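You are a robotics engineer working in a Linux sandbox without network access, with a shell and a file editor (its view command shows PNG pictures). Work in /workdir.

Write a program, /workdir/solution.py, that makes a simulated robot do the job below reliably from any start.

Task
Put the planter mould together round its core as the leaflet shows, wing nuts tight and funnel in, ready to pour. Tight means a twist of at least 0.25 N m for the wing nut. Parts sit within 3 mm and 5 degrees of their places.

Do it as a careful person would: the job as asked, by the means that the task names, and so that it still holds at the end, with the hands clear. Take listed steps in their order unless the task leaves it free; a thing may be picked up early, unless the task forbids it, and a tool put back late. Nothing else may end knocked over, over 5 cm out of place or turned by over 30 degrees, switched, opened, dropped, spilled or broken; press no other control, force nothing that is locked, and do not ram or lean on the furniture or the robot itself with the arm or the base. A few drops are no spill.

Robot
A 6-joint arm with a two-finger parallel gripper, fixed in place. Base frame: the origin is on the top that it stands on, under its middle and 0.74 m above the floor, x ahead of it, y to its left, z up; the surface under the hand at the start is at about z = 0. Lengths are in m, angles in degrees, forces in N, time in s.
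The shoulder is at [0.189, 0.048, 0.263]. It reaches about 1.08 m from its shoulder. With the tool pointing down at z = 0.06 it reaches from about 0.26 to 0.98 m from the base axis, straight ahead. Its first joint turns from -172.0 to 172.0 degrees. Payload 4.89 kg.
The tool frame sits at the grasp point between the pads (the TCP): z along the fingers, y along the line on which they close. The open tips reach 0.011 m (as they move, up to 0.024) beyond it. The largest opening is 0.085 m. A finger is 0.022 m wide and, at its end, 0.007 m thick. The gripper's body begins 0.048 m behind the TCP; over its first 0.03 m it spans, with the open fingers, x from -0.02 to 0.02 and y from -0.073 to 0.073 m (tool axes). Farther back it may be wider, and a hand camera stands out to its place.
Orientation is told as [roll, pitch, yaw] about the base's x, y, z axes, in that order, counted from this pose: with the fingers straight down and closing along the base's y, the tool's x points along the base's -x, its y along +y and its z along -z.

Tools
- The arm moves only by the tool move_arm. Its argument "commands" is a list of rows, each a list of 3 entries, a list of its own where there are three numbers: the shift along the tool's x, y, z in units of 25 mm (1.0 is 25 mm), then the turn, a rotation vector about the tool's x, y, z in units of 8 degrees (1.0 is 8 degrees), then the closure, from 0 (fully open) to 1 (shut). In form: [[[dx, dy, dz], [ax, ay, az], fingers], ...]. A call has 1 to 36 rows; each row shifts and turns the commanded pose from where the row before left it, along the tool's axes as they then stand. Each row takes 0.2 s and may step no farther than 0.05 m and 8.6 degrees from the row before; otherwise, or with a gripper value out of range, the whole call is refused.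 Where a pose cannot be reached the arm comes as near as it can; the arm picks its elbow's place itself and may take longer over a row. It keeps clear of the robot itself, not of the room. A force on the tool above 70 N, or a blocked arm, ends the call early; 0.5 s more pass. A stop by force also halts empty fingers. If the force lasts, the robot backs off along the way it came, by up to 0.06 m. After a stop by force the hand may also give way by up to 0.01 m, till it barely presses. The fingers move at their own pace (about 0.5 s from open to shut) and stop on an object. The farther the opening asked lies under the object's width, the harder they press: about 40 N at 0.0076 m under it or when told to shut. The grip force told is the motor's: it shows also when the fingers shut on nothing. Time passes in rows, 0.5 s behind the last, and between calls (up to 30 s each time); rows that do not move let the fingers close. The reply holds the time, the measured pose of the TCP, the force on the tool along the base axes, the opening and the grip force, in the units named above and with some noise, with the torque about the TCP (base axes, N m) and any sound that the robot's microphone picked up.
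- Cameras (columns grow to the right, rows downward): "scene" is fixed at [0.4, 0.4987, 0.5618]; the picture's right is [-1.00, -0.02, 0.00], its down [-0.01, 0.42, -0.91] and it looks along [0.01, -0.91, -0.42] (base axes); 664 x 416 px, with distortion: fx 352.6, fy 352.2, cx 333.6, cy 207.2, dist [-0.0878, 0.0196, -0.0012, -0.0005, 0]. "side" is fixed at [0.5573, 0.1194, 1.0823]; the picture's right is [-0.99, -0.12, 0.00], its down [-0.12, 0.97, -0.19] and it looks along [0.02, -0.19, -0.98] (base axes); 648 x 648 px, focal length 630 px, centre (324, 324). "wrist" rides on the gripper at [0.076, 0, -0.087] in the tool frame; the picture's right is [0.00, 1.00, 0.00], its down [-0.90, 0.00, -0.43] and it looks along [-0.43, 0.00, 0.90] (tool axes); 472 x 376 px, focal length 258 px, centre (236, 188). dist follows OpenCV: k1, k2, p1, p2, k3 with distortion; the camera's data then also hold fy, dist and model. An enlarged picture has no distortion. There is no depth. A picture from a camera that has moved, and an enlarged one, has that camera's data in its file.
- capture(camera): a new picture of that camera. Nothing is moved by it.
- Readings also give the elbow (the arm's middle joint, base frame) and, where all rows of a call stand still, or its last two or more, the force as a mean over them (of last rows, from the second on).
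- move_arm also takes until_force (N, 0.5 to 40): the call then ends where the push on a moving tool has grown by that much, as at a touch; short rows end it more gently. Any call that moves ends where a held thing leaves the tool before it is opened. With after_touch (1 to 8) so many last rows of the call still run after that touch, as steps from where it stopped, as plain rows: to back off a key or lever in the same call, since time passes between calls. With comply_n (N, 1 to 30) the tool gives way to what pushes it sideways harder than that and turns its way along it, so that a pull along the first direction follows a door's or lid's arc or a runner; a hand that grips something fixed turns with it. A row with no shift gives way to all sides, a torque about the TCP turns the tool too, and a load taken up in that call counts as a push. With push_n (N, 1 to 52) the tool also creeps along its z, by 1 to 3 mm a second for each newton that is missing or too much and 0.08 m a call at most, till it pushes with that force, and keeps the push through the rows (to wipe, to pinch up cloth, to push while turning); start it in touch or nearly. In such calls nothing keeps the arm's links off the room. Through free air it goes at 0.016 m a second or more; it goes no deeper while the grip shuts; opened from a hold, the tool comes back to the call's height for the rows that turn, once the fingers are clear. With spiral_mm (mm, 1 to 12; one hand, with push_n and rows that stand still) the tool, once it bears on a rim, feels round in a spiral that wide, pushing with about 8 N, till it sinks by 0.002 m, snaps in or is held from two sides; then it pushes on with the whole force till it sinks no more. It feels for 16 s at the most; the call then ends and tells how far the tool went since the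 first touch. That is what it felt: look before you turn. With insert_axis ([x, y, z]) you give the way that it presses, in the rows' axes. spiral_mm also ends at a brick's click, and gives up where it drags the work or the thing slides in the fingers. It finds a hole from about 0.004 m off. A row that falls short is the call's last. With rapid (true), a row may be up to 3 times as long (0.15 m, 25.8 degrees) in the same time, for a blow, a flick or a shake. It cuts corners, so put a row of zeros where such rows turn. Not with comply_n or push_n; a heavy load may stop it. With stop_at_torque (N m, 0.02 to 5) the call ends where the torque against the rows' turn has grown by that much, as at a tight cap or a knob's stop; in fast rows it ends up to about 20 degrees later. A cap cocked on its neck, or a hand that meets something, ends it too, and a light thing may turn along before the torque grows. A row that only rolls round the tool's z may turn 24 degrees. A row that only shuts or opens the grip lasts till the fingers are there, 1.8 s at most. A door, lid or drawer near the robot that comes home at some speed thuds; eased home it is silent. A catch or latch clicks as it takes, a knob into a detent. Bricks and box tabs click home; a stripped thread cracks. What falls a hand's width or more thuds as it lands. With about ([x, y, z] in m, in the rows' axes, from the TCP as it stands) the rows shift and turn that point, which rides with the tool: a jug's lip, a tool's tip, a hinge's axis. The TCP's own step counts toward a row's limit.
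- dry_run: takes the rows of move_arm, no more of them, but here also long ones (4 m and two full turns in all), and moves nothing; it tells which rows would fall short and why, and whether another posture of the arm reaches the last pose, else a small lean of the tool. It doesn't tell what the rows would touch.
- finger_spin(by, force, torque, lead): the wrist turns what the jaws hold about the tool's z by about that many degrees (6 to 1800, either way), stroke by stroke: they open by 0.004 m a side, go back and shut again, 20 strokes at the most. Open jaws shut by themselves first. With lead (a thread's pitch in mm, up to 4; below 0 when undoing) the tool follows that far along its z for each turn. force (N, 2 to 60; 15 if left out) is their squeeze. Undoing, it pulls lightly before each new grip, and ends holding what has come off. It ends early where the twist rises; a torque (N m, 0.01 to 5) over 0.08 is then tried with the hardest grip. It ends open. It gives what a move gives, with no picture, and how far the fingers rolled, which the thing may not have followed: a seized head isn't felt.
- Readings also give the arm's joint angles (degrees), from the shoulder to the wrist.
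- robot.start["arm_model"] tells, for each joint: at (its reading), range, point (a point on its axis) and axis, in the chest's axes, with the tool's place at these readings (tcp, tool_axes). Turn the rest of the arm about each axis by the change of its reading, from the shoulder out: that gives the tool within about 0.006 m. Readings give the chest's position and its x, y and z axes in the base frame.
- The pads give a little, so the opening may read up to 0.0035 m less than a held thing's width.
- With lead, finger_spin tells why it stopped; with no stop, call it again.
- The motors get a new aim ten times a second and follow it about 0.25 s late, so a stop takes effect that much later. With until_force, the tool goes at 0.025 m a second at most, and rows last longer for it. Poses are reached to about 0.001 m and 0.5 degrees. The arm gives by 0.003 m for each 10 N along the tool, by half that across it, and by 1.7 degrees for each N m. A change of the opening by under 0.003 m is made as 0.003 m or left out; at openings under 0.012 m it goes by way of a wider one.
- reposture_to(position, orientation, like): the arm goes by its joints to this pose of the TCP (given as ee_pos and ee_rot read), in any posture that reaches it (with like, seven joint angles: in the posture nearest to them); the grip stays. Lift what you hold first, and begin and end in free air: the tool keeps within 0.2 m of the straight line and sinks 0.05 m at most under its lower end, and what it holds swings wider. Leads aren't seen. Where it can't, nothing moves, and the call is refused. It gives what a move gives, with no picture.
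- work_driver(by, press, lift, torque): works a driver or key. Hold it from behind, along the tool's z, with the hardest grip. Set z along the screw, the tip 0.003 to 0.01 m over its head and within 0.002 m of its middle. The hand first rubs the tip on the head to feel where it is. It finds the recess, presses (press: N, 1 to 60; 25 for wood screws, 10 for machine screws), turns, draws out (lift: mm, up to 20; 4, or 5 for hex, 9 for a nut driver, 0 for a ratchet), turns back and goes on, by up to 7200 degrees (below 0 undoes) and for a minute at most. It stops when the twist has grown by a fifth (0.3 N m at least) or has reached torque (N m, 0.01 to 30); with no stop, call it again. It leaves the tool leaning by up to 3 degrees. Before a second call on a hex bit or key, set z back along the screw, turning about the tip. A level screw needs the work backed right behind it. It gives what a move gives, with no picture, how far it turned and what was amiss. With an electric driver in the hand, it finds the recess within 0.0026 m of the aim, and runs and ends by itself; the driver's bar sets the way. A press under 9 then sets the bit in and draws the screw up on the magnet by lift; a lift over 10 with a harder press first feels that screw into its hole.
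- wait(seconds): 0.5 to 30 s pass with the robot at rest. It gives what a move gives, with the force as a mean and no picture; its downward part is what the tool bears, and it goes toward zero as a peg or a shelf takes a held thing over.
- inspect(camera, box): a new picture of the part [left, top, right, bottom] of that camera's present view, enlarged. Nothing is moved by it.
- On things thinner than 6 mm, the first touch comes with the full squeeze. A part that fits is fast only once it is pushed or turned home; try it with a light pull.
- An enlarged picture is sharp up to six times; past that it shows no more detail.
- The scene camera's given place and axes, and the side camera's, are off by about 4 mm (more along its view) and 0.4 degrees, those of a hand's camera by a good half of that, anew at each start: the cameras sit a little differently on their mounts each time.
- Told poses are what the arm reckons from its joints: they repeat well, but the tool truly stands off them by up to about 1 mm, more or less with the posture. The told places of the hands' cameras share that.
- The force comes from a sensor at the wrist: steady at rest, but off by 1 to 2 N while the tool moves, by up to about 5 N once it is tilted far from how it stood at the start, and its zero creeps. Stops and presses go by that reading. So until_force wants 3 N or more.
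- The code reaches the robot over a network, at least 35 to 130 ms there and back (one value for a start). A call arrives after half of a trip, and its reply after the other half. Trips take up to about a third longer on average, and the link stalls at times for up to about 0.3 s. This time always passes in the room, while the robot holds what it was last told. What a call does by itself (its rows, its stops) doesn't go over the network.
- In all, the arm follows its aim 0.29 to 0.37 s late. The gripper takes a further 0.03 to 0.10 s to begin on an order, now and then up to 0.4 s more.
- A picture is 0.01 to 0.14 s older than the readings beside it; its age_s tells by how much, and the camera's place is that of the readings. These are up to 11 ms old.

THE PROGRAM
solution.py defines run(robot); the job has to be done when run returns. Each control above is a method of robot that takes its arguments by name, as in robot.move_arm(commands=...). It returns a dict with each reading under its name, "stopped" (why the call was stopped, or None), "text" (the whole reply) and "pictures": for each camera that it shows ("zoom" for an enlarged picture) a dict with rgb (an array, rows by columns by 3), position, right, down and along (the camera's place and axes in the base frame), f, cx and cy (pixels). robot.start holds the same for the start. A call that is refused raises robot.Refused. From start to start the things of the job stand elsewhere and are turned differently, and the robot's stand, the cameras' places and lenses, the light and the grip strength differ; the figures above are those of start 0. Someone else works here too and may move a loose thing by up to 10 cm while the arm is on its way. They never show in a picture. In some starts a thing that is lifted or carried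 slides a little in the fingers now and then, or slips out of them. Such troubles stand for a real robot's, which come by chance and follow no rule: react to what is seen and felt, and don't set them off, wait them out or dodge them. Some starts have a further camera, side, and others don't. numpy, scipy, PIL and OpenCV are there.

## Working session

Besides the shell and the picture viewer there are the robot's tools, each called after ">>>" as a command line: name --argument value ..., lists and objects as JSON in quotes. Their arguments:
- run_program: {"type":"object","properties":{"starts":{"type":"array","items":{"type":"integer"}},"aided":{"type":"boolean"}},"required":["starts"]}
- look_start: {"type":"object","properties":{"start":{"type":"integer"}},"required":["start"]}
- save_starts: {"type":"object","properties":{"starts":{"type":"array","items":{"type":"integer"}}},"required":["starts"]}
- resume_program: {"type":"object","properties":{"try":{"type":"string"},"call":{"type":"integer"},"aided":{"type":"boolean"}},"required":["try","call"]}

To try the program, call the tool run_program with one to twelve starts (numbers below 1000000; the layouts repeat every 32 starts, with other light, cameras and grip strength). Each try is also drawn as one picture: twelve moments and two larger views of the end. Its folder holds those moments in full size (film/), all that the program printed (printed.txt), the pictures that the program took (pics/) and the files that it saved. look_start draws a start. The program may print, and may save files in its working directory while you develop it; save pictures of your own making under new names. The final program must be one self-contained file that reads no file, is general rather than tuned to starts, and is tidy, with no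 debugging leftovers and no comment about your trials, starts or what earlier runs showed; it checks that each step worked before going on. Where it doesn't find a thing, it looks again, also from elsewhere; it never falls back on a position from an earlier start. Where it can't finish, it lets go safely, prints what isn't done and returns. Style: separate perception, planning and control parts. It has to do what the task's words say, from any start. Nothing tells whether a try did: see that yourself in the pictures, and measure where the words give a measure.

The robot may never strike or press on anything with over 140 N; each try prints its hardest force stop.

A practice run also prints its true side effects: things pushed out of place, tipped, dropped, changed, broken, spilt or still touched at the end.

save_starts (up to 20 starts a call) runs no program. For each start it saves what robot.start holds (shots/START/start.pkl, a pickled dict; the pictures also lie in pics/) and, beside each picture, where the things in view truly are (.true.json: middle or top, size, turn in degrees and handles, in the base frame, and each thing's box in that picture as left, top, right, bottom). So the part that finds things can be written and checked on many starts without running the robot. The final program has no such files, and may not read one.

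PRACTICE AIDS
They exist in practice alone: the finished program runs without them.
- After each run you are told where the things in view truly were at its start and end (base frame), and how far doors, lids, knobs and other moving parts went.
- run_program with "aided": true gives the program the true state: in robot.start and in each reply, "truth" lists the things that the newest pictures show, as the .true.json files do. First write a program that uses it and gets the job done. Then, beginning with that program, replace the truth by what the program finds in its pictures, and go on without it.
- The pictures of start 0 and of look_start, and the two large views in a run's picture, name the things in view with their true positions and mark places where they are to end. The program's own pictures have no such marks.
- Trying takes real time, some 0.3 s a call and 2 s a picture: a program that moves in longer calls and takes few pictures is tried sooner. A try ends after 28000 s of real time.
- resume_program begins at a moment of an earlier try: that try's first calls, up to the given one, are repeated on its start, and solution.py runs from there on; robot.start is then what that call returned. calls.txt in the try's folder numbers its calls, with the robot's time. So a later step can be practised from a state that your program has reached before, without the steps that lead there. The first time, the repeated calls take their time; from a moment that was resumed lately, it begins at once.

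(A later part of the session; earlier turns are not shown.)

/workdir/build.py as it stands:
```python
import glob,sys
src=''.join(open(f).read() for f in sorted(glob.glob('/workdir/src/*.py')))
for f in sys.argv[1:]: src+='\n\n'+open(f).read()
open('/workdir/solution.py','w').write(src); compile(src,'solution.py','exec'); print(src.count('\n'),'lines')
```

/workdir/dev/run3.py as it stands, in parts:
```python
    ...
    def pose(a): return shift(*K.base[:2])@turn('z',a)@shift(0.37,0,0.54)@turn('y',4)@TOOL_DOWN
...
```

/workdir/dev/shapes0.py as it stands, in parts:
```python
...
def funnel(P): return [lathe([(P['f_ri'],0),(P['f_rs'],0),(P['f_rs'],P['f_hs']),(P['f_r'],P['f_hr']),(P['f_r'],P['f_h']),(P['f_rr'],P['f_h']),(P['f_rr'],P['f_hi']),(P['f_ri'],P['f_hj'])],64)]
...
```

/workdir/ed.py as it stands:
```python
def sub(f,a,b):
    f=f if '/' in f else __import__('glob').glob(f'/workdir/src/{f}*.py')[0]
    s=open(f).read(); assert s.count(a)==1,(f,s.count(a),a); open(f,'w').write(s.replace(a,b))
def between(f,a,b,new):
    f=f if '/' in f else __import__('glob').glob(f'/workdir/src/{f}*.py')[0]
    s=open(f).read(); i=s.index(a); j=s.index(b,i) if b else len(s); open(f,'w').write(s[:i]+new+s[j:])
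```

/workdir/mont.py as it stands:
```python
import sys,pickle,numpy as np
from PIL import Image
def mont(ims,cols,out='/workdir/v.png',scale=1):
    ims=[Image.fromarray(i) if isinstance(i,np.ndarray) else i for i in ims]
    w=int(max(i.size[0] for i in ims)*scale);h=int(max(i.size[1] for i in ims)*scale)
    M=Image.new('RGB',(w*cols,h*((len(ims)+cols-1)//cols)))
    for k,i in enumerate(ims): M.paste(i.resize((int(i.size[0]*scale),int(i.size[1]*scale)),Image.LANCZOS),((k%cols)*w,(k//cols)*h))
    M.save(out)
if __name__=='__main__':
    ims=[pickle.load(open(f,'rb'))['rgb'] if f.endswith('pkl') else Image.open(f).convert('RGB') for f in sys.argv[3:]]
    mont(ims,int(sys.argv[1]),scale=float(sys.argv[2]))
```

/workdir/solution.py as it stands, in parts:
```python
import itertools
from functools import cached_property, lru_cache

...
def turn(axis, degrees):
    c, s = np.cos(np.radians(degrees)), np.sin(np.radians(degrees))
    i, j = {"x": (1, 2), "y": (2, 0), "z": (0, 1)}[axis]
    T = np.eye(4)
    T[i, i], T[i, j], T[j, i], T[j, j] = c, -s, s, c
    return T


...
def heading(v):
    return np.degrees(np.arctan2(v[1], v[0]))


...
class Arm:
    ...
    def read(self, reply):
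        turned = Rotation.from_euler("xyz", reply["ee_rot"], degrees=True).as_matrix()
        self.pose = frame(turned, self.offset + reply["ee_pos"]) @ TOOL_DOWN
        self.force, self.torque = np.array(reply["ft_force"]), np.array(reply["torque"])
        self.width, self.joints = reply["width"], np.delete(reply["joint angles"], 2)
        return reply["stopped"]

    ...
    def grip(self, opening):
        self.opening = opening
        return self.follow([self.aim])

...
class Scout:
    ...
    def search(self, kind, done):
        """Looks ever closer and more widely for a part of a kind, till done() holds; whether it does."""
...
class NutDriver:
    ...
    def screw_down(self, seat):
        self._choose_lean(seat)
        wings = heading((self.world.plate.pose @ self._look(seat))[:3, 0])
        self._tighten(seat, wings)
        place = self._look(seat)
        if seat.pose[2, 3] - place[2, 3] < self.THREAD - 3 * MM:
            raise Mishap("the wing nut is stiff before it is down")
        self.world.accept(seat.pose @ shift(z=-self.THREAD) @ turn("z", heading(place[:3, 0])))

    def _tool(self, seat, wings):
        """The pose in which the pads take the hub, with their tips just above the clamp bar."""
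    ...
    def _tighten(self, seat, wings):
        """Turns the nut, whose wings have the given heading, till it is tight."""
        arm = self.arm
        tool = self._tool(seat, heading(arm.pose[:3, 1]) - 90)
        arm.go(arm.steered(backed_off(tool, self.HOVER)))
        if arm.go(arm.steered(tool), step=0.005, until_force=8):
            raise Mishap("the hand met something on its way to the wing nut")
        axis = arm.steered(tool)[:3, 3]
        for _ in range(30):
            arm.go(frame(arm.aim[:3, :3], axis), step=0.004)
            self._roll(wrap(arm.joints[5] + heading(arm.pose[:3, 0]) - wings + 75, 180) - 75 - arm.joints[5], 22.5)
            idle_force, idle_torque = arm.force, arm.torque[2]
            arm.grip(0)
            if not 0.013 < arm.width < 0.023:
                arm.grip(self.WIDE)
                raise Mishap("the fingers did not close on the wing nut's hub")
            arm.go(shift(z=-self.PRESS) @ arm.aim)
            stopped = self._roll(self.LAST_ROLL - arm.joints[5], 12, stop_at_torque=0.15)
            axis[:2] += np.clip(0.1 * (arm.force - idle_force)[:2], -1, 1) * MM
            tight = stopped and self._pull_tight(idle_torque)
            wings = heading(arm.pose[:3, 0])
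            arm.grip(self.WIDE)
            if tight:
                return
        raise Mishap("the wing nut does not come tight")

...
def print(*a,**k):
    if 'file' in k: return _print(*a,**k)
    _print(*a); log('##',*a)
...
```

View /workdir/v.png

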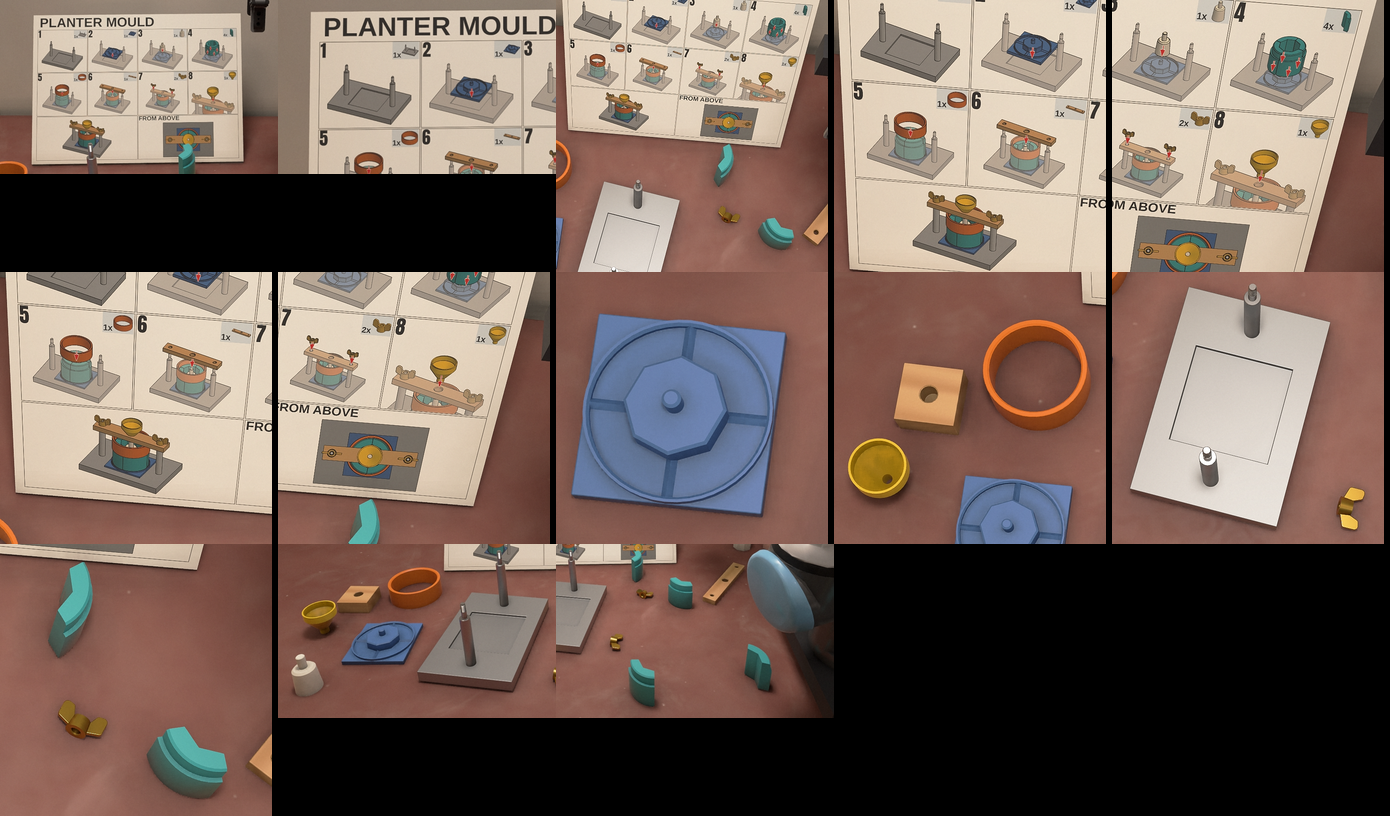

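```bash
cd /workdir && python3 - <<'E'
from ed import *
sub('g2','''        self._tighten(seat, wings)
        place''','''        torque = self._tighten(seat, wings)
        place''')
sub('g2','''turn("z", heading(place[:3, 0])))
''','''turn("z", heading(place[:3, 0])))
        print(f"A wing nut is down and tight at {torque:.2f} N m.")
''')
sub('g2','''"""Turns the nut, whose wings have the given heading, till it is tight."""''','''"""Turns the nut, whose wings have the given heading, till it is tight; returns the twist that it took."""''')
sub('g2','''            wings = heading(arm.pose[:3, 0])
            arm.grip(self.WIDE)
            if tight:
                return
''','''            wings, torque = heading(arm.pose[:3, 0]), arm.torque[2] - idle_torque
            arm.grip(self.WIDE)
            if tight:
                return torque
''')
sub('a_','''import itertools
''','''"""Puts the planter mould together: foot piece, core, four side pieces, collar, clamp bar, two wing nuts, funnel.

Perception fits models of the parts to the hand camera's pictures. Planning chooses grasps, regrasps and free routes.
Control carries these out by sight and touch, checks each step, and after a mishap looks again and tries anew.
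Poses are 4 x 4 matrices in the base frame; lengths are in m and angles in degrees unless a comment says otherwise.
"""

import itertools
''')
E
python3 build.py && python3 -m pyflakes solution.py 2>&1 | head; python3 - <<'E'
import ast,re,collections
s=open('/workdir/solution.py').read(); t=ast.parse(s)
words=collections.Counter(re.findall(r'[A-Za-z_]\w*',s))
for n in ast.walk(t):
    if isinstance(n,(ast.FunctionDef,ast.ClassDef)) and words[n.name]<2: print('unused def',n.name)
    if isinstance(n,ast.Name) and isinstance(n.ctx,ast.Store) and words[n.id]<2: print('unused name',n.id,n.lineno)
    if isinstance(n,ast.Attribute) and isinstance(n.ctx,ast.Store) and words[n.attr]<2: print('unused attr',n.attr,n.lineno)
    if isinstance(n,ast.FunctionDef):
        loads={m.id for m in ast.walk(n) if isinstance(m,ast.Name) and isinstance(m.ctx,ast.Load)}
        st={m.id for m in ast.walk(n) if isinstance(m,ast.Name) and isinstance(m.ctx,ast.Store)}|{a.arg for a in n.args.args}
        u=st-loads-{'_','self'}
        if u: print('unused local',n.name,u)
print('longest line',max(map(len,s.split('\n'))))
print([ (i+1,l.strip()[:80]) for i,l in enumerate(s.split('\n')) if re.search(r'open\(|pickle|truth|\bstart \d|debug|TODO|layout|sleep|\.save|imwrite',l)])
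E
grep -n "print(" solution.py; grep -n "^# [A-Z]" solution.py
```

```text
2439 lines
python3.13: No module named pyflakes
longest line 137
[]
1857:                    print(f"Looking from elsewhere: {mishap}.")
2136:                print(f"Setting it down here: {mishap}.")
2203:        print(f"A wing nut is down and tight at {torque:.2f} N m.")
2317:            print(f"Stopped: {reason}. Not in place: {', '.join(seat.kind.name for seat in self.open_seats)}.")
2319:            print("The mould is assembled, the wing nuts are tight and the funnel is in.")
2329:                print(f"Trying again: {mishap}.")
2435:            print(f"Staying here: {mishap}.")
23:# Geometry: rigid transforms and triangle meshes
196:# The parts of the mould and the hand (dimensions in mm, origins at the bottom)
381:# Perception: pictures
544:# Perception: fitting the parts' edges to pictures
686:# Perception: telling parts by their colour and outline
783:# Perception: finding a part that has come to lie in any attitude
878:# Perception: the map of the table and what is known to be on it
1120:# Planning: the arm's kinematics
1211:# Planning: free space and routes
1391:# Planning: grasps, and the transfers that bring a part to its place
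1581:# Planning: the leaflet's steps, places to look from and places to set a part down
1689:# Control: the arm and its camera
1818:# Control: looking for things
2011:# Control: taking parts up, setting them down and seating them
2182:# Control: screwing a wing nut down
2287:# The job
```

```bash
cd /workdir && rm -rf snap/src_035 && cp -r src snap/src_035 && cp solution.py snap/solution_035.py
```

```text
(no output)
```

>>> run_program --starts '[1112,1113,1114,1115,1116,1117,1118,1119,1120,1121,1122,1123]'

```text
start 1112: the program ran to its end; ended at 834 s after 544 calls; force stops 0; side effects: none; picture: runs/035_start1112/film.png
truly, at the start (base frame, m): clamping plate middle [0.478, -0.095, 0.066], turned -100.0 degrees; foot piece middle [0.731, -0.1, 0.017], turned 0.0 degrees; core middle [0.664, -0.243, 0.03], turned 21.0 degrees; side piece middle [0.199, -0.346, 0.033], turned 152.0 degrees; side piece middle [0.279, -0.073, 0.033], turned 105.0 degrees; side piece middle [0.28, -0.354, 0.033], turned 0.0 degrees; side piece middle [0.404, -0.268, 0.033], turned 166.0 degrees; collar middle [0.684, -0.352, 0.017], turned -109.0 degrees; clamp bar middle [0.499, -0.339, 0.007], turned -179.0 degrees; sprue funnel middle [0.945, -0.249, 0.024], turned 10.0 degrees; wing nut middle [0.223, -0.245, 0.008], turned -112.0 degrees; wing nut middle [0.309, -0.196, 0.008], turned -83.0 degrees
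truly, at the end (base frame, m): clamping plate middle [0.477, -0.094, 0.066], turned -100.0 degrees; foot piece middle [0.477, -0.094, 0.034], turned -10.0 degrees; core middle [0.477, -0.095, 0.069], turned 38.0 degrees; side piece middle [0.504, -0.076, 0.058], turned -10.0 degrees; side piece middle [0.45, -0.113, 0.058], turned 170.0 degrees; side piece middle [0.496, -0.122, 0.058], turned -100.0 degrees; side piece middle [0.459, -0.067, 0.058], turned 79.0 degrees; collar middle [0.478, -0.094, 0.09], turned -120.0 degrees; clamp bar middle [0.477, -0.095, 0.115], turned -100.0 degrees; sprue funnel middle [0.477, -0.095, 0.132], turned 14.0 degrees; wing nut middle [0.491, -0.016, 0.133], turned -108.0 degrees; wing nut middle [0.462, -0.173, 0.133], turned 107.0 degrees
A wing nut is down and tight at 0.50 N m.
A wing nut is down and tight at 0.53 N m.
The mould is assembled, the wing nuts are tight and the funnel is in.

start 1113: the program ran to its end; ended at 912 s after 531 calls; force stops 0; side effects: none; picture: runs/035_start1113/film.png
truly, at the start (base frame, m): clamping plate middle [0.193, -0.545, 0.066], turned -92.0 degrees; foot piece middle [0.168, -0.316, 0.017], turned -89.0 degrees; core middle [0.216, -0.217, 0.03], turned -54.0 degrees; side piece middle [0.034, -0.597, 0.033], turned 101.0 degrees; side piece middle [0.385, -0.855, 0.033], turned 32.0 degrees; side piece middle [0.226, -0.806, 0.033], turned -156.0 degrees; side piece middle [0.33, -0.67, 0.033], turned 53.0 degrees; collar middle [0.332, -0.337, 0.017], turned -72.0 degrees; clamp bar middle [0.356, -0.517, 0.007], turned -73.0 degrees; sprue funnel middle [0.436, -0.184, 0.017], turned 50.0 degrees; wing nut middle [0.113, -0.771, 0.008], turned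 109.0 degrees; wing nut middle [0.301, -0.858, 0.008], turned -151.0 degrees
truly, at the end (base frame, m): clamping plate middle [0.192, -0.545, 0.066], turned -92.0 degrees; foot piece middle [0.192, -0.546, 0.034], turned -92.0 degrees; core middle [0.191, -0.546, 0.069], turned -102.0 degrees; side piece middle [0.169, -0.521, 0.058], turned 88.0 degrees; side piece middle [0.215, -0.523, 0.058], turned -1.0 degrees; side piece middle [0.214, -0.569, 0.058], turned -92.0 degrees; side piece middle [0.167, -0.568, 0.058], turned 178.0 degrees; collar middle [0.191, -0.546, 0.09], turned -90.0 degrees; clamp bar middle [0.191, -0.546, 0.115], turned -92.0 degrees; sprue funnel middle [0.192, -0.545, 0.132], turned -60.0 degrees; wing nut middle [0.189, -0.625, 0.133], turned 86.0 degrees; wing nut middle [0.194, -0.465, 0.133], turned 59.0 degrees; leaflet middle [0.519, -0.552, 0.133], turned -90.0 degrees
A wing nut is down and tight at 0.58 N m.
Trying again: the wing nut lies otherwise than planned for.
Trying again: the fingers did not close on the wing nut as planned.
A wing nut is down and tight at 0.53 N m.
The mould is assembled, the wing nuts are tight and the funnel is in.

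start 1114: the program ran to its end; ended at 1030 s after 615 calls; force stops 0; side effects: none; picture: runs/035_start1114/film.png
truly, at the start (base frame, m): clamping plate middle [0.178, -0.528, 0.066], turned 15.0 degrees; foot piece middle [0.061, -0.321, 0.017], turned -112.0 degrees; core middle [0.204, -0.2, 0.03], turned -26.0 degrees; side piece middle [0.245, -0.777, 0.033], turned -74.0 degrees; side piece middle [0.409, -0.8, 0.033], turned 104.0 degrees; side piece middle [-0.002, -0.8, 0.033], turned -82.0 degrees; side piece middle [0.161, -0.716, 0.033], turned -160.0 degrees; collar middle [0.223, -0.325, 0.017], turned -113.0 degrees; clamp bar middle [0.365, -0.524, 0.007], turned -100.0 degrees; sprue funnel middle [0.436, -0.25, 0.024], turned 13.0 degrees; wing nut middle [0.383, -0.881, 0.008], turned 96.0 degrees; wing nut middle [0.156, -0.929, 0.008], turned -21.0 degrees; leaflet middle [0.525, -0.536, 0.133], turned -89.0 degrees; funnel rest middle [0.31, -0.215, 0.012], turned -90.0 degrees
truly, at the end (base frame, m): clamping plate middle [0.178, -0.527, 0.066], turned 15.0 degrees; foot piece middle [0.178, -0.527, 0.034], turned -75.0 degrees; core middle [0.178, -0.527, 0.069], turned 21.0 degrees; side piece middle [0.207, -0.544, 0.058], turned -75.0 degrees; side piece middle [0.195, -0.499, 0.058], turned 14.0 degrees; side piece middle [0.15, -0.51, 0.058], turned 105.0 degrees; side piece middle [0.161, -0.554, 0.058], turned -165.0 degrees; collar middle [0.178, -0.527, 0.09], turned -143.0 degrees; clamp bar middle [0.178, -0.527, 0.115], turned -165.0 degrees; sprue funnel middle [0.179, -0.528, 0.132], turned -60.0 degrees; wing nut middle [0.1, -0.548, 0.133], turned 134.0 degrees; wing nut middle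 [0.255, -0.507, 0.133], turned 159.0 degrees; funnel rest middle [0.31, -0.215, 0.012], turned -90.0 degrees; leaflet middle [0.525, -0.536, 0.133], turned -89.0 degrees
Trying again: the fingers did not close on the core as planned.
Trying again: the hand met something on its way to the wing nut.
Trying again: the wing nut slipped out of the fingers.
Trying again: the wing nut lies otherwise than planned for.
A wing nut is down and tight at 0.47 N m.
A wing nut is down and tight at 0.50 N m.
The mould is assembled, the wing nuts are tight and the funnel is in.

start 1115: the program ran to its end; ended at 800 s after 512 calls; force stops 0; side effects: none; picture: runs/035_start1115/film.png
truly, at the start (base frame, m): clamping plate middle [0.508, -0.08, 0.066], turned 112.0 degrees; foot piece middle [0.701, -0.235, 0.017], turned 177.0 degrees; core middle [0.92, -0.288, 0.03], turned -4.0 degrees; side piece middle [0.216, -0.471, 0.033], turned 54.0 degrees; side piece middle [0.32, -0.28, 0.033], turned 138.0 degrees; side piece middle [0.211, -0.25, 0.033], turned 94.0 degrees; side piece middle [0.296, -0.377, 0.033], turned -138.0 degrees; collar middle [0.663, -0.354, 0.017], turned 87.0 degrees; clamp bar middle [0.475, -0.334, 0.007], turned -177.0 degrees; sprue funnel middle [0.74, -0.118, 0.024], turned 144.0 degrees; wing nut middle [0.121, -0.392, 0.008], turned -103.0 degrees; wing nut middle [0.187, -0.35, 0.008], turned -9.0 degrees; leaflet middle [0.52, -0.559, 0.133], turned -173.0 degrees; funnel rest middle [0.835, -0.36, 0.012], turned 180.0 degrees
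truly, at the end (base frame, m): clamping plate middle [0.508, -0.08, 0.066], turned 111.0 degrees; foot piece middle [0.509, -0.08, 0.034], turned -159.0 degrees; core middle [0.509, -0.081, 0.069], turned -13.0 degrees; side piece middle [0.522, -0.051, 0.058], turned 22.0 degrees; side piece middle [0.479, -0.067, 0.058], turned 111.0 degrees; side piece middle [0.496, -0.11, 0.058], turned -159.0 degrees; side piece middle [0.539, -0.094, 0.058], turned -69.0 degrees; collar middle [0.509, -0.081, 0.09], turned 93.0 degrees; clamp bar middle [0.509, -0.08, 0.115], turned -68.0 degrees; sprue funnel middle [0.509, -0.08, 0.132], turned 151.0 degrees; wing nut middle [0.479, -0.006, 0.133], turned -57.0 degrees; wing nut middle [0.537, -0.155, 0.133], turned 139.0 degrees
A wing nut is down and tight at 0.55 N m.
A wing nut is down and tight at 0.56 N m.
The mould is assembled, the wing nuts are tight and the funnel is in.

start 1116: the program ran to its end; ended at 884 s after 549 calls; force stops 0; side effects: none; picture: runs/035_start1116/film.png
truly, at the start (base frame, m): clamping plate middle [0.526, 0.149, 0.066], turned 94.0 degrees; foot piece middle [0.354, 0.18, 0.017], turned 20.0 degrees; core middle [0.159, 0.183, 0.03], turned -70.0 degrees; side piece middle [0.906, 0.332, 0.033], turned 54.0 degrees; side piece middle [0.697, 0.136, 0.033], turned 82.0 degrees; side piece middle [0.941, 0.173, 0.033], turned -175.0 degrees; side piece middle [0.799, 0.178, 0.033], turned 36.0 degrees; collar middle [0.356, 0.363, 0.017], turned 170.0 degrees; clamp bar middle [0.559, 0.374, 0.007], turned 10.0 degrees; sprue funnel middle [0.122, 0.399, 0.024], turned 82.0 degrees; wing nut middle [0.791, 0.274, 0.008], turned -173.0 degrees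; wing nut middle [0.769, 0.099, 0.008], turned -1.0 degrees; leaflet middle [0.625, 0.54, 0.133], turned -2.0 degrees; funnel rest middle [0.215, 0.31, 0.012], turned 0.0 degrees
truly, at the end (base frame, m): clamping plate middle [0.525, 0.149, 0.066], turned 94.0 degrees; foot piece middle [0.525, 0.149, 0.034], turned 4.0 degrees; core middle [0.525, 0.149, 0.069], turned -68.0 degrees; side piece middle [0.547, 0.174, 0.058], turned 4.0 degrees; side piece middle [0.501, 0.171, 0.058], turned 94.0 degrees; side piece middle [0.55, 0.127, 0.058], turned -86.0 degrees; side piece middle [0.504, 0.124, 0.058], turned -176.0 degrees; collar middle [0.526, 0.149, 0.09], turned 159.0 degrees; clamp bar middle [0.525, 0.149, 0.115], turned -86.0 degrees; sprue funnel middle [0.526, 0.149, 0.132], turned 41.0 degrees; wing nut middle [0.519, 0.228, 0.133], turned -91.0 degrees; wing nut middle [0.531, 0.069, 0.133], turned -165.0 degrees; leaflet middle [0.625, 0.54, 0.133], turned -2.0 degrees
Trying again: the fingers did not close on the side piece as planned.
A wing nut is down and tight at 0.65 N m.
A wing nut is down and tight at 0.47 N m.
The mould is assembled, the wing nuts are tight and the funnel is in.

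start 1117: the program ran to its end; ended at 823 s after 519 calls; force stops 0; side effects: none; picture: runs/035_start1117/film.png
truly, at the start (base frame, m): clamping plate middle [0.554, -0.052, 0.066], turned -166.0 degrees; foot piece middle [0.809, -0.156, 0.017], turned -165.0 degrees; core middle [0.911, -0.167, 0.03], turned 94.0 degrees; side piece middle [0.249, -0.235, 0.033], turned -147.0 degrees; side piece middle [0.359, -0.068, 0.033], turned -21.0 degrees; side piece middle [0.445, -0.213, 0.033], turned 107.0 degrees; side piece middle [0.24, -0.427, 0.033], turned 46.0 degrees; collar middle [0.742, -0.335, 0.017], turned 176.0 degrees; clamp bar middle [0.487, -0.318, 0.007], turned -179.0 degrees; sprue funnel middle [1.014, -0.237, 0.024], turned 161.0 degrees; wing nut middle [0.275, -0.332, 0.008], turned -140.0 degrees; wing nut middle [0.37, -0.371, 0.008], turned -4.0 degrees
truly, at the end (base frame, m): clamping plate middle [0.554, -0.052, 0.066], turned -166.0 degrees; foot piece middle [0.554, -0.051, 0.034], turned -166.0 degrees; core middle [0.553, -0.051, 0.069], turned 46.0 degrees; side piece middle [0.537, -0.079, 0.058], turned -166.0 degrees; side piece middle [0.57, -0.023, 0.058], turned 13.0 degrees; side piece middle [0.526, -0.034, 0.058], turned 103.0 degrees; side piece middle [0.581, -0.068, 0.058], turned -76.0 degrees; collar middle [0.553, -0.051, 0.09], turned 101.0 degrees; clamp bar middle [0.554, -0.052, 0.115], turned -166.0 degrees; sprue funnel middle [0.553, -0.052, 0.132], turned 160.0 degrees; wing nut middle [0.631, -0.033, 0.133], turned -50.0 degrees; wing nut middle [0.476, -0.071, 0.133], turned 128.0 degrees
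Trying again: the side piece is not where it was seen.
A wing nut is down and tight at 0.58 N m.
Trying again: the wing nut lies otherwise than planned for.
A wing nut is down and tight at 0.59 N m.
The mould is assembled, the wing nuts are tight and the funnel is in.

start 1118: the program ran to its end; ended at 1722 s after 939 calls; force stops 0; side effects: none; picture: runs/035_start1118/film.png
truly, at the start (base frame, m): clamping plate middle [0.182, -0.535, 0.066], turned 11.0 degrees; foot piece middle [0.241, -0.26, 0.017], turned -98.0 degrees; core middle [0.429, -0.174, 0.03], turned 94.0 degrees; side piece middle [0.085, -0.764, 0.033], turned 119.0 degrees; side piece middle [0.398, -0.871, 0.033], turned 31.0 degrees; side piece middle [0.271, -0.849, 0.033], turned 2.0 degrees; side piece middle [0.315, -0.747, 0.033], turned -46.0 degrees; collar middle [0.367, -0.28, 0.017], turned -83.0 degrees; clamp bar middle [0.383, -0.57, 0.007], turned -94.0 degrees; sprue funnel middle [0.106, -0.36, 0.024], turned -87.0 degrees; wing nut middle [0.514, -0.709, 0.008], turned 41.0 degrees; wing nut middle [0.223, -0.732, 0.008], turned 39.0 degrees
truly, at the end (base frame, m): clamping plate middle [0.182, -0.536, 0.066], turned 11.0 degrees; foot piece middle [0.182, -0.536, 0.034], turned -79.0 degrees; core middle [0.182, -0.536, 0.069], turned 118.0 degrees; side piece middle [0.163, -0.562, 0.058], turned -169.0 degrees; side piece middle [0.155, -0.517, 0.058], turned 100.0 degrees; side piece middle [0.2, -0.509, 0.058], turned 10.0 degrees; side piece middle [0.209, -0.554, 0.058], turned -78.0 degrees; collar middle [0.181, -0.536, 0.09], turned -114.0 degrees; clamp bar middle [0.182, -0.536, 0.115], turned -169.0 degrees; sprue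 funnel middle [0.106, -0.36, 0.024], turned -87.0 degrees; wing nut middle [0.057, -0.522, 0.014], turned 168.0 degrees; wing nut middle [0.261, -0.521, 0.133], turned 144.0 degrees
Trying again: stopped on the way: stopped in row 2: the held thing left the tool; the commanded pose is now the measured one.
A wing nut is down and tight at 0.52 N m.
Trying again: the wing nut slipped out of the fingers.
Trying again: the wing nut is not on its stud.
Trying again: the wing nut is not on its stud.
Trying again: the wing nut does not show clearly.
Trying again: there is no way to take the wing nut.
Trying again: there is no way to take the wing nut.
Trying again: there is no way to take the wing nut.
Trying again: there is no way to take the wing nut.
Trying again: there is no way to take the wing nut.
Trying again: there is no way to take the wing nut.
Trying again: there is no way to take the wing nut.
Trying again: there is no way to take the wing nut.
Trying again: there is no way to take the wing nut.
Trying again: there is no way to take the wing nut.
Trying again: there is no way to take the wing nut.
Trying again: there is no way to take the wing nut.
Trying again: there is no way to take the wing nut.
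Trying again: there is no way to take the wing nut.
Trying again: there is no way to take the wing nut.
Trying again: there is no way to take the wing nut.
Trying again: there is no way to take the wing nut.
Trying again: there is no way to take the wing nut.
Trying again: there is no way to take the wing nut.
Trying again: there is no way to take the wing nut.
Stopped: too many attempts failed. Not in place: wing nut, funnel.

start 1119: the program ran to its end; ended at 936 s after 599 calls; force stops 0; side effects: none; picture: runs/035_start1119/film.png
truly, at the start (base frame, m): clamping plate middle [0.54, -0.085, 0.066], turned 77.0 degrees; foot piece middle [0.757, -0.164, 0.017], turned 174.0 degrees; core middle [0.951, -0.279, 0.03], turned -6.0 degrees; side piece middle [0.314, -0.432, 0.033], turned 133.0 degrees; side piece middle [0.238, -0.395, 0.033], turned 96.0 degrees; side piece middle [0.336, -0.301, 0.033], turned -5.0 degrees; side piece middle [0.324, -0.212, 0.033], turned -10.0 degrees; collar middle [0.769, -0.333, 0.017], turned -179.0 degrees; clamp bar middle [0.604, -0.284, 0.007], turned 162.0 degrees; sprue funnel middle [0.943, -0.127, 0.024], turned 41.0 degrees; wing nut middle [0.4, -0.35, 0.008], turned -53.0 degrees; wing nut middle [0.243, -0.144, 0.008], turned 23.0 degrees
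truly, at the end (base frame, m): clamping plate middle [0.539, -0.085, 0.066], turned 78.0 degrees; foot piece middle [0.538, -0.085, 0.034], turned 167.0 degrees; core middle [0.538, -0.085, 0.069], turned 26.0 degrees; side piece middle [0.556, -0.112, 0.058], turned -103.0 degrees; side piece middle [0.566, -0.067, 0.058], turned -12.0 degrees; side piece middle [0.51, -0.102, 0.058], turned 167.0 degrees; side piece middle [0.521, -0.056, 0.058], turned 77.0 degrees; collar middle [0.539, -0.085, 0.09], turned 170.0 degrees; clamp bar middle [0.539, -0.085, 0.115], turned -103.0 degrees; sprue funnel middle [0.539, -0.085, 0.132], turned 29.0 degrees; wing nut middle [0.522, -0.163, 0.133], turned -149.0 degrees; wing nut middle [0.556, -0.007, 0.133], turned 152.0 degrees
Trying again: the fingers did not close on the wing nut as planned.
A wing nut is down and tight at 0.64 N m.
Trying again: the wing nut does not go into its place.
Trying again: no free way.
Trying again: the wing nut slipped out of the fingers.
A wing nut is down and tight at 0.50 N m.
The mould is assembled, the wing nuts are tight and the funnel is in.

start 1120: the program ran to its end; ended at 828 s after 518 calls; force stops 0; side effects: none; picture: runs/035_start1120/film.png
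truly, at the start (base frame, m): clamping plate middle [0.614, -0.204, 0.066], turned 82.0 degrees; foot piece middle [0.791, -0.193, 0.017], turned -179.0 degrees; core middle [0.866, -0.092, 0.03], turned -7.0 degrees; side piece middle [0.342, -0.252, 0.033], turned 16.0 degrees; side piece middle [0.211, -0.025, 0.033], turned 162.0 degrees; side piece middle [0.448, -0.378, 0.033], turned 126.0 degrees; side piece middle [0.426, 0.017, 0.033], turned 2.0 degrees; collar middle [0.789, -0.344, 0.017], turned -177.0 degrees; clamp bar middle [0.218, -0.342, 0.007], turned 57.0 degrees; sprue funnel middle [0.911, -0.227, 0.024], turned 151.0 degrees; wing nut middle [0.484, -0.116, 0.008], turned -96.0 degrees; wing nut middle [0.429, -0.289, 0.008], turned -22.0 degrees; leaflet middle [0.554, -0.532, 0.133], turned -178.0 degrees
truly, at the end (base frame, m): clamping plate middle [0.614, -0.204, 0.066], turned 82.0 degrees; foot piece middle [0.614, -0.204, 0.034], turned 172.0 degrees; core middle [0.614, -0.204, 0.069], turned -48.0 degrees; side piece middle [0.635, -0.23, 0.058], turned -98.0 degrees; side piece middle [0.64, -0.184, 0.058], turned -8.0 degrees; side piece middle [0.594, -0.177, 0.058], turned 82.0 degrees; side piece middle [0.587, -0.223, 0.058], turned 172.0 degrees; collar middle [0.614, -0.204, 0.09], turned 175.0 degrees; clamp bar middle [0.614, -0.204, 0.115], turned 82.0 degrees; sprue funnel middle [0.613, -0.204, 0.132], turned 98.0 degrees; wing nut middle [0.603, -0.283, 0.133], turned 108.0 degrees; wing nut middle [0.624, -0.125, 0.133], turned 15.0 degrees
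A wing nut is down and tight at 0.56 N m.
A wing nut is down and tight at 0.74 N m.
The mould is assembled, the wing nuts are tight and the funnel is in.

start 1121: the program ran to its end; ended at 895 s after 584 calls; force stops 0; side effects: none; picture: runs/035_start1121/film.png
truly, at the start (base frame, m): clamping plate middle [0.476, -0.236, 0.066], turned -120.0 degrees; foot piece middle [0.309, -0.039, 0.017], turned -30.0 degrees; core middle [0.328, 0.212, 0.03], turned -27.0 degrees; side piece middle [0.524, -0.454, 0.033], turned 57.0 degrees; side piece middle [0.873, -0.441, 0.033], turned -158.0 degrees; side piece middle [0.619, -0.402, 0.033], turned 165.0 degrees; side piece middle [0.847, -0.224, 0.033], turned -11.0 degrees; collar middle [0.478, 0.052, 0.017], turned -65.0 degrees; clamp bar middle [0.72, -0.237, 0.007], turned 141.0 degrees; sprue funnel middle [0.437, 0.247, 0.024], turned 99.0 degrees; wing nut middle [0.711, -0.342, 0.008], turned 169.0 degrees; wing nut middle [0.748, -0.459, 0.008], turned 102.0 degrees; leaflet middle [0.728, 0.086, 0.133], turned -46.0 degrees; funnel rest middle [0.371, 0.138, 0.012], turned -45.0 degrees
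truly, at the end (base frame, m): clamping plate middle [0.476, -0.235, 0.066], turned -120.0 degrees; foot piece middle [0.475, -0.235, 0.034], turned -120.0 degrees; core middle [0.475, -0.235, 0.069], turned -59.0 degrees; side piece middle [0.444, -0.244, 0.058], turned 150.0 degrees; side piece middle [0.507, -0.227, 0.058], turned -30.0 degrees; side piece middle [0.467, -0.204, 0.058], turned 59.0 degrees; side piece middle [0.483, -0.267, 0.058], turned -120.0 degrees; collar middle [0.475, -0.236, 0.09], turned -92.0 degrees; clamp bar middle [0.476, -0.235, 0.115], turned 60.0 degrees; sprue funnel middle [0.476, -0.235, 0.132], turned 24.0 degrees; wing nut middle [0.436, -0.305, 0.133], turned 158.0 degrees; wing nut middle [0.515, -0.166, 0.133], turned -125.0 degrees
Trying again: the core slipped out of the fingers.
A wing nut is down and tight at 0.63 N m.
Trying again: stopped on the way: stopped in row 4: the held thing left the tool; the commanded pose is now the measured one.
Trying again: the wing nut slipped out of the fingers.
A wing nut is down and tight at 0.47 N m.
The mould is assembled, the wing nuts are tight and the funnel is in.

start 1122: the program ran to its end; ended at 910 s after 571 calls; force stops 0; side effects: none; picture: runs/035_start1122/film.png
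truly, at the start (base frame, m): clamping plate middle [0.131, -0.567, 0.066], turned -169.0 degrees; foot piece middle [0.214, -0.33, 0.017], turned 105.0 degrees; core middle [0.442, -0.267, 0.03], turned -112.0 degrees; side piece middle [0.462, -0.834, 0.033], turned 164.0 degrees; side piece middle [0.393, -0.763, 0.033], turned -4.0 degrees; side piece middle [0.249, -0.715, 0.033], turned -122.0 degrees; side piece middle [0.038, -0.748, 0.033], turned 155.0 degrees; collar middle [0.343, -0.318, 0.017], turned -84.0 degrees; clamp bar middle [0.392, -0.602, 0.007], turned -96.0 degrees; sprue funnel middle [0.462, -0.12, 0.024], turned -66.0 degrees; wing nut middle [0.395, -0.444, 0.008], turned -116.0 degrees; wing nut middle [0.326, -0.485, 0.008], turned 144.0 degrees
truly, at the end (base frame, m): clamping plate middle [0.131, -0.567, 0.066], turned -169.0 degrees; foot piece middle [0.132, -0.566, 0.034], turned 101.0 degrees; core middle [0.132, -0.567, 0.069], turned -149.0 degrees; side piece middle [0.105, -0.548, 0.058], turned 101.0 degrees; side piece middle [0.151, -0.54, 0.058], turned 11.0 degrees; side piece middle [0.113, -0.593, 0.058], turned -169.0 degrees; side piece middle [0.16, -0.585, 0.058], turned -79.0 degrees; collar middle [0.132, -0.566, 0.09], turned -119.0 degrees; clamp bar middle [0.132, -0.567, 0.115], turned -169.0 degrees; sprue funnel middle [0.132, -0.566, 0.132], turned -145.0 degrees; wing nut middle [0.053, -0.582, 0.133], turned 101.0 degrees; wing nut middle [0.21, -0.551, 0.133], turned -103.0 degrees; funnel rest middle [0.36, -0.215, 0.012], turned -90.0 degrees
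Trying again: the fingers did not close on the side piece as planned.
Trying again: the wing nut slipped out of the fingers.
A wing nut is down and tight at 0.61 N m.
A wing nut is down and tight at 0.55 N m.
The mould is assembled, the wing nuts are tight and the funnel is in.

start 1123: the program ran to its end; ended at 908 s after 576 calls; force stops 0; side effects: none; picture: runs/035_start1123/film.png
truly, at the start (base frame, m): clamping plate middle [0.452, -0.27, 0.066], turned 56.0 degrees; foot piece middle [0.324, -0.145, 0.017], turned -53.0 degrees; core middle [0.315, 0.143, 0.03], turned 139.0 degrees; side piece middle [0.753, -0.328, 0.033], turned -15.0 degrees; side piece middle [0.629, -0.537, 0.033], turned 81.0 degrees; side piece middle [0.67, -0.385, 0.033], turned 36.0 degrees; side piece middle [0.922, -0.341, 0.033], turned 163.0 degrees; collar middle [0.408, -0.042, 0.017], turned -118.0 degrees; clamp bar middle [0.612, -0.16, 0.007], turned -28.0 degrees; sprue funnel middle [0.465, 0.128, 0.024], turned 174.0 degrees; wing nut middle [0.649, -0.62, 0.008], turned 85.0 degrees; wing nut middle [0.845, -0.439, 0.008], turned 87.0 degrees; funnel rest middle [0.371, 0.067, 0.012], turned -45.0 degrees; leaflet middle [0.772, -0.025, 0.133], turned -41.0 degrees
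truly, at the end (base frame, m): clamping plate middle [0.451, -0.269, 0.066], turned 55.0 degrees; foot piece middle [0.45, -0.269, 0.034], turned -35.0 degrees; core middle [0.449, -0.269, 0.069], turned 76.0 degrees; side piece middle [0.417, -0.275, 0.058], turned 145.0 degrees; side piece middle [0.454, -0.302, 0.058], turned -125.0 degrees; side piece middle [0.445, -0.237, 0.058], turned 55.0 degrees; side piece middle [0.482, -0.264, 0.058], turned -35.0 degrees; collar middle [0.45, -0.27, 0.09], turned -152.0 degrees; clamp bar middle [0.45, -0.269, 0.115], turned -125.0 degrees; sprue funnel middle [0.45, -0.269, 0.132], turned 124.0 degrees; wing nut middle [0.405, -0.335, 0.133], turned 81.0 degrees; wing nut middle [0.496, -0.203, 0.133], turned -114.0 degrees; funnel rest middle [0.371, 0.067, 0.012], turned -45.0 degrees
Trying again: stopped on the way: stopped in row 6: the held thing left the tool; the commanded pose is now the measured one.
Trying again: the side piece slipped out of the fingers.
A wing nut is down and tight at 0.47 N m.
A wing nut is down and tight at 0.56 N m.
The mould is assembled, the wing nuts are tight and the funnel is in.
```

```bash
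cd /workdir; ls runs/035_start1118/pics | wc -l; ls runs/035_start1118/pics/*.png | tail -12; wc -l runs/035_start1118/calls.txt; awk 'NR>430 && NR<620' runs/035_start1118/calls.txt | awk '{printf "%s:%s:%s ", $1,$2,substr($4,1,1)}'
```

```text
866
runs/035_start1118/pics/971_zoom.png
runs/035_start1118/pics/973_zoom.png
runs/035_start1118/pics/975_zoom.png
runs/035_start1118/pics/977_zoom.png
runs/035_start1118/pics/981_zoom.png
runs/035_start1118/pics/984_zoom.png
runs/035_start1118/pics/986_zoom.png
runs/035_start1118/pics/989_zoom.png
runs/035_start1118/pics/992_zoom.png
runs/035_start1118/pics/994_zoom.png
runs/035_start1118/pics/997_zoom.png
runs/035_start1118/pics/999_zoom.png
939 runs/035_start1118/calls.txt
431:669.6:i 432:672.5:m 433:679.5:m 434:680.8:m 435:683.6:m 436:686.8:m 437:688.5:m 438:690.7:m 439:690.8:c 440:690.9:i 441:691.4:i 442:692.1:i 443:695.5:m 444:695.6:c 445:695.7:i 446:696.2:i 447:698.7:m 448:698.8:i 449:699.8:m 450:699.9:i 451:701.6:m 452:701.6:i 453:703.7:m 454:703.8:i 455:711.7:m 456:713.1:m 457:721.0:m 458:722.5:m 459:723.8:m 460:726.5:m 461:730.5:m 462:732.2:m 463:734.2:m 464:734.3:c 465:734.4:i 466:734.9:i 467:735.0:i 468:737.1:m 469:737.1:c 470:737.2:i 471:737.8:i 472:747.1:m 473:749.7:m 474:749.7:i 475:752.0:m 476:753.7:m 477:755.6:m 478:756.5:m 479:757.9:m 480:759.5:m 481:761.0:m 482:764.9:m 483:770.6:m 484:770.7:i 485:770.9:c 486:772.0:m 487:773.0:m 488:775.2:m 489:777.2:m 490:779.0:m 491:784.5:m 492:787.2:m 493:787.3:c 494:787.5:i 495:791.5:m 496:791.5:c 497:791.8:i 498:798.3:m 499:798.4:c 500:798.7:i 501:801.1:m 502:801.1:c 503:801.2:i 504:801.8:i 505:801.9:i 506:806.5:m 507:806.6:i 508:808.3:m 509:808.3:i 510:815.0:m 511:815.1:i 512:818.4:m 513:818.5:i 514:828.4:m 515:828.5:c 516:828.6:i 517:828.8:i 518:829.7:i 519:834.5:m 520:834.5:i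 521:839.6:m 522:839.6:i 523:842.1:m 524:842.2:i 525:846.4:m 526:846.5:i 527:856.7:m 528:856.8:c 529:856.9:i 530:857.0:i 531:860.1:m 532:860.2:i 533:862.9:m 534:863.0:i 535:865.4:m 536:865.4:i 537:869.7:m 538:869.8:i 539:874.7:m 540:874.8:c 541:874.9:i 542:880.3:m 543:882.4:m 544:882.4:c 545:882.5:i 546:886.0:m 547:886.1:c 548:886.2:i 549:888.4:m 550:888.4:c 551:888.6:i 552:888.6:i 553:888.7:i 554:892.9:m 555:894.2:m 556:894.3:i 557:898.6:m 558:898.8:i 559:902.5:m 560:902.6:i 561:904.7:m 562:904.7:i 563:907.6:m 564:907.7:c 565:907.8:i 566:909.8:m 567:909.8:c 568:912.6:m 569:912.7:i 570:915.3:m 571:915.4:i 572:916.6:m 573:921.9:m 574:922.0:i 575:925.3:m 576:925.4:i 577:927.5:m 578:927.6:c 579:930.0:m 580:930.1:c 581:930.2:i 582:930.8:i 583:935.7:m 584:935.8:i 585:943.8:m 586:947.6:m 587:947.6:i 588:950.3:m 589:950.3:i 590:954.6:m 591:954.7:i 592:963.3:m 593:963.4:c 594:963.5:i 595:965.7:i 596:966.7:i 597:966.8:i 598:966.8:i 599:969.5:m 600:969.5:i 601:971.8:m 602:971.9:i 603:975.1:m 604:975.2:i 605:977.4:m 606:977.5:i 607:992.1:m 608:992.1:c 609:992.2:i 610:996.6:m 611:996.7:c 612:996.8:i 613:1000.5:m 614:1000.5:i 615:1004.8:m 616:1004.8:i 617:1007.9:m 618:1007.9:i 619:1011.0:m 
```

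View /workdir/runs/035_start1118/film.png

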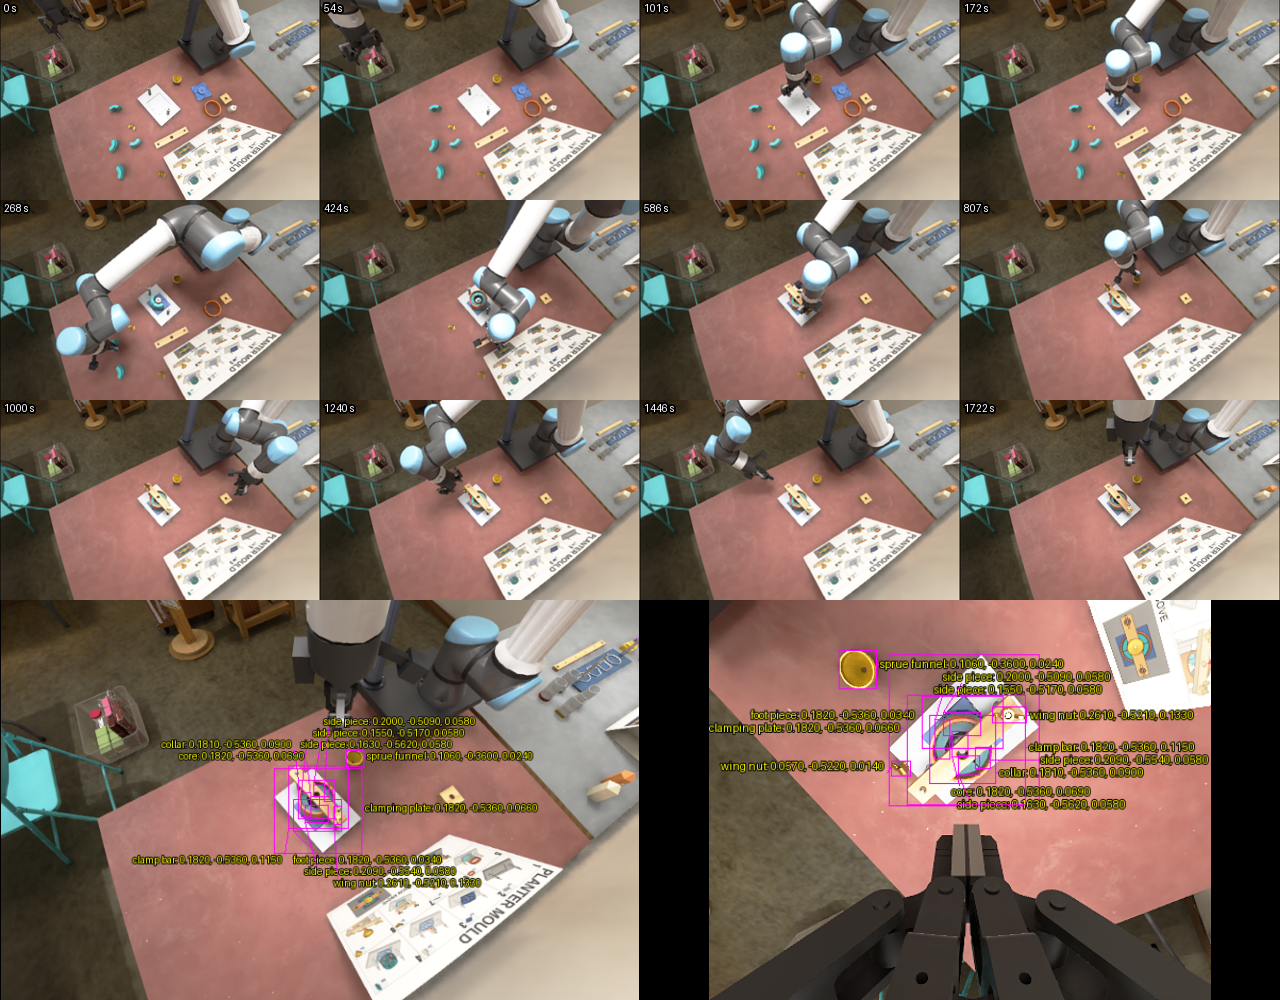

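```bash
cd /workdir/runs/035_start1118/pics && ls *.png | sort -n | awk -F_ '{printf "%s%s ",$1,substr($2,1,1)}' | cut -c1-2600; echo; grep -c -E "capture|inspect" ../calls.txt; cat $(ls *zoom.json | sort -n | tail -1)
```

```text
000s 000s 000w 001w 005w 007w 009w 012w 015w 016z 017z 018z 019z 020z 021z 023z 024z 025z 026z 027z 028z 031w 032z 033z 035z 036z 037z 038z 039z 042w 043z 044z 045z 046z 047z 050w 051z 052z 056w 060w 061z 062z 063z 069w 070z 071z 072z 073z 074z 076z 078z 081w 083z 086z 088w 089z 090z 093z 101z 102w 104z 106w 111z 115w 116z 117z 118z 119z 123z 131z 132w 134z 135w 142z 145w 146z 147z 148z 149z 151z 159w 160z 161z 163w 164z 165z 167z 175z 176w 178z 179w 186z 189w 190z 192z 200z 201w 203z 204w 213z 215w 216z 217z 219z 227z 228w 230z 231w 240z 242w 243z 244z 245z 246z 247z 251z 261z 269w 270z 271z 272z 275z 283z 284w 286z 287w 295z 297w 298z 299z 300z 301z 302z 304z 312z 313w 315z 316w 323z 325w 326z 329w 340w 341w 348w 350w 351z 354z 365z 366w 376w 377z 470w 471z 473w 474z 475z 477z 486w 487z 488z 489z 491w 492z 493z 495z 497z 499z 501z 512w 513z 514z 515z 517w 518z 519z 522z 533z 534w 542w 543z 545w 546z 548w 549z 551w 552z 553z 554z 557z 559z 561z 563z 565w 566z 567z 568z 570z 572z 574z 576z 579w 580z 581z 583z 585z 587z 589z 591w 592z 595w 596z 598w 599z 601w 602z 603z 604z 607z 609z 612z 614z 616w 617z 619w 621z 623z 626z 628z 630w 632w 633z 634z 636z 639z 642z 644z 646w 647z 648z 649z 650z 651z 653z 655z 657z 659z 661w 662z 664w 665z 668z 670z 672z 674z 676w 677z 678z 679z 680z 683w 685w 686z 687z 689w 690z 692z 694z 697z 699z 701z 708w 709z 710z 711z 713w 714z 715z 717z 729z 730w 739w 740z 742w 743z 745w 746z 748w 749z 750z 751z 753w 754z 755z 756z 757z 758z 761w 762z 763z 764z 765z 767w 768z 771w 772z 773z 774z 776w 777z 779w 780z 781z 782z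 784w 785z 787w 788z 789z 790z 791z 793w 794z 796w 797z 798z 800w 801z 804w 805z 806z 809w 810z 812w 813z 814z 815z 817z 819z 822z 825z 834w 835z 836z 838w 839z 841w 842z 843z 845w 846z 847z 849w 850z 851z 854w 855z 856z 857z 860w 861z 862z 865w 866z 867z 869w 870z 871z 873w 874z 876w 877z 878z 882w 883z 884z 885z 886z 890w 891z 892z 894w 895z 897w 898z 899z 900z 901z 902z 904w 905z 906z 909w 910z 911z 913w 914z 915z 916z 917z 920z 923z 926z 929z 937w 938z 939z 941w 942z 943z 945z 948z 951z 953z 956z 959z 961z 963z 965z 968z 971z 973z 975z 977z 981z 984z 986z 989z 992z 994z 997z 999z 1002z 

430
{"position": [0.1638, -0.5468, 0.2705], "right": [0.9056, -0.1352, -0.402], "down": [-0.0798, -0.9852, 0.1517], "along": [-0.4166, -0.1053, -0.903], "f": 1292.6, "cx": 215.9, "cy": 451.2, "age_s": 0.032}
```

```bash
cd /workdir && P=runs/035_start1118/pics; python3 mont.py 6 0.48 $(for n in 515 519 522 533 543 546 549 552 553 554 557 559 561 563 567 568 570 572 574 576 580 581 583 585; do ls $P/${n}_zoom.png; done); cp v.png v1.png;  python3 mont.py 6 0.48 $(for n in 710 711 714 715 717 729 740 743 746 749 750 751 814 815 817 819 822 825 917 920 923 926 929 939; do ls $P/${n}_zoom.png; done); cp v.png v2.png; ls $P/*.png | xargs -n1 basename | sort -n | awk -F_ '$1>999{printf "%s%s ",$1,substr($2,1,1)}'
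```

```text
1002z 
```

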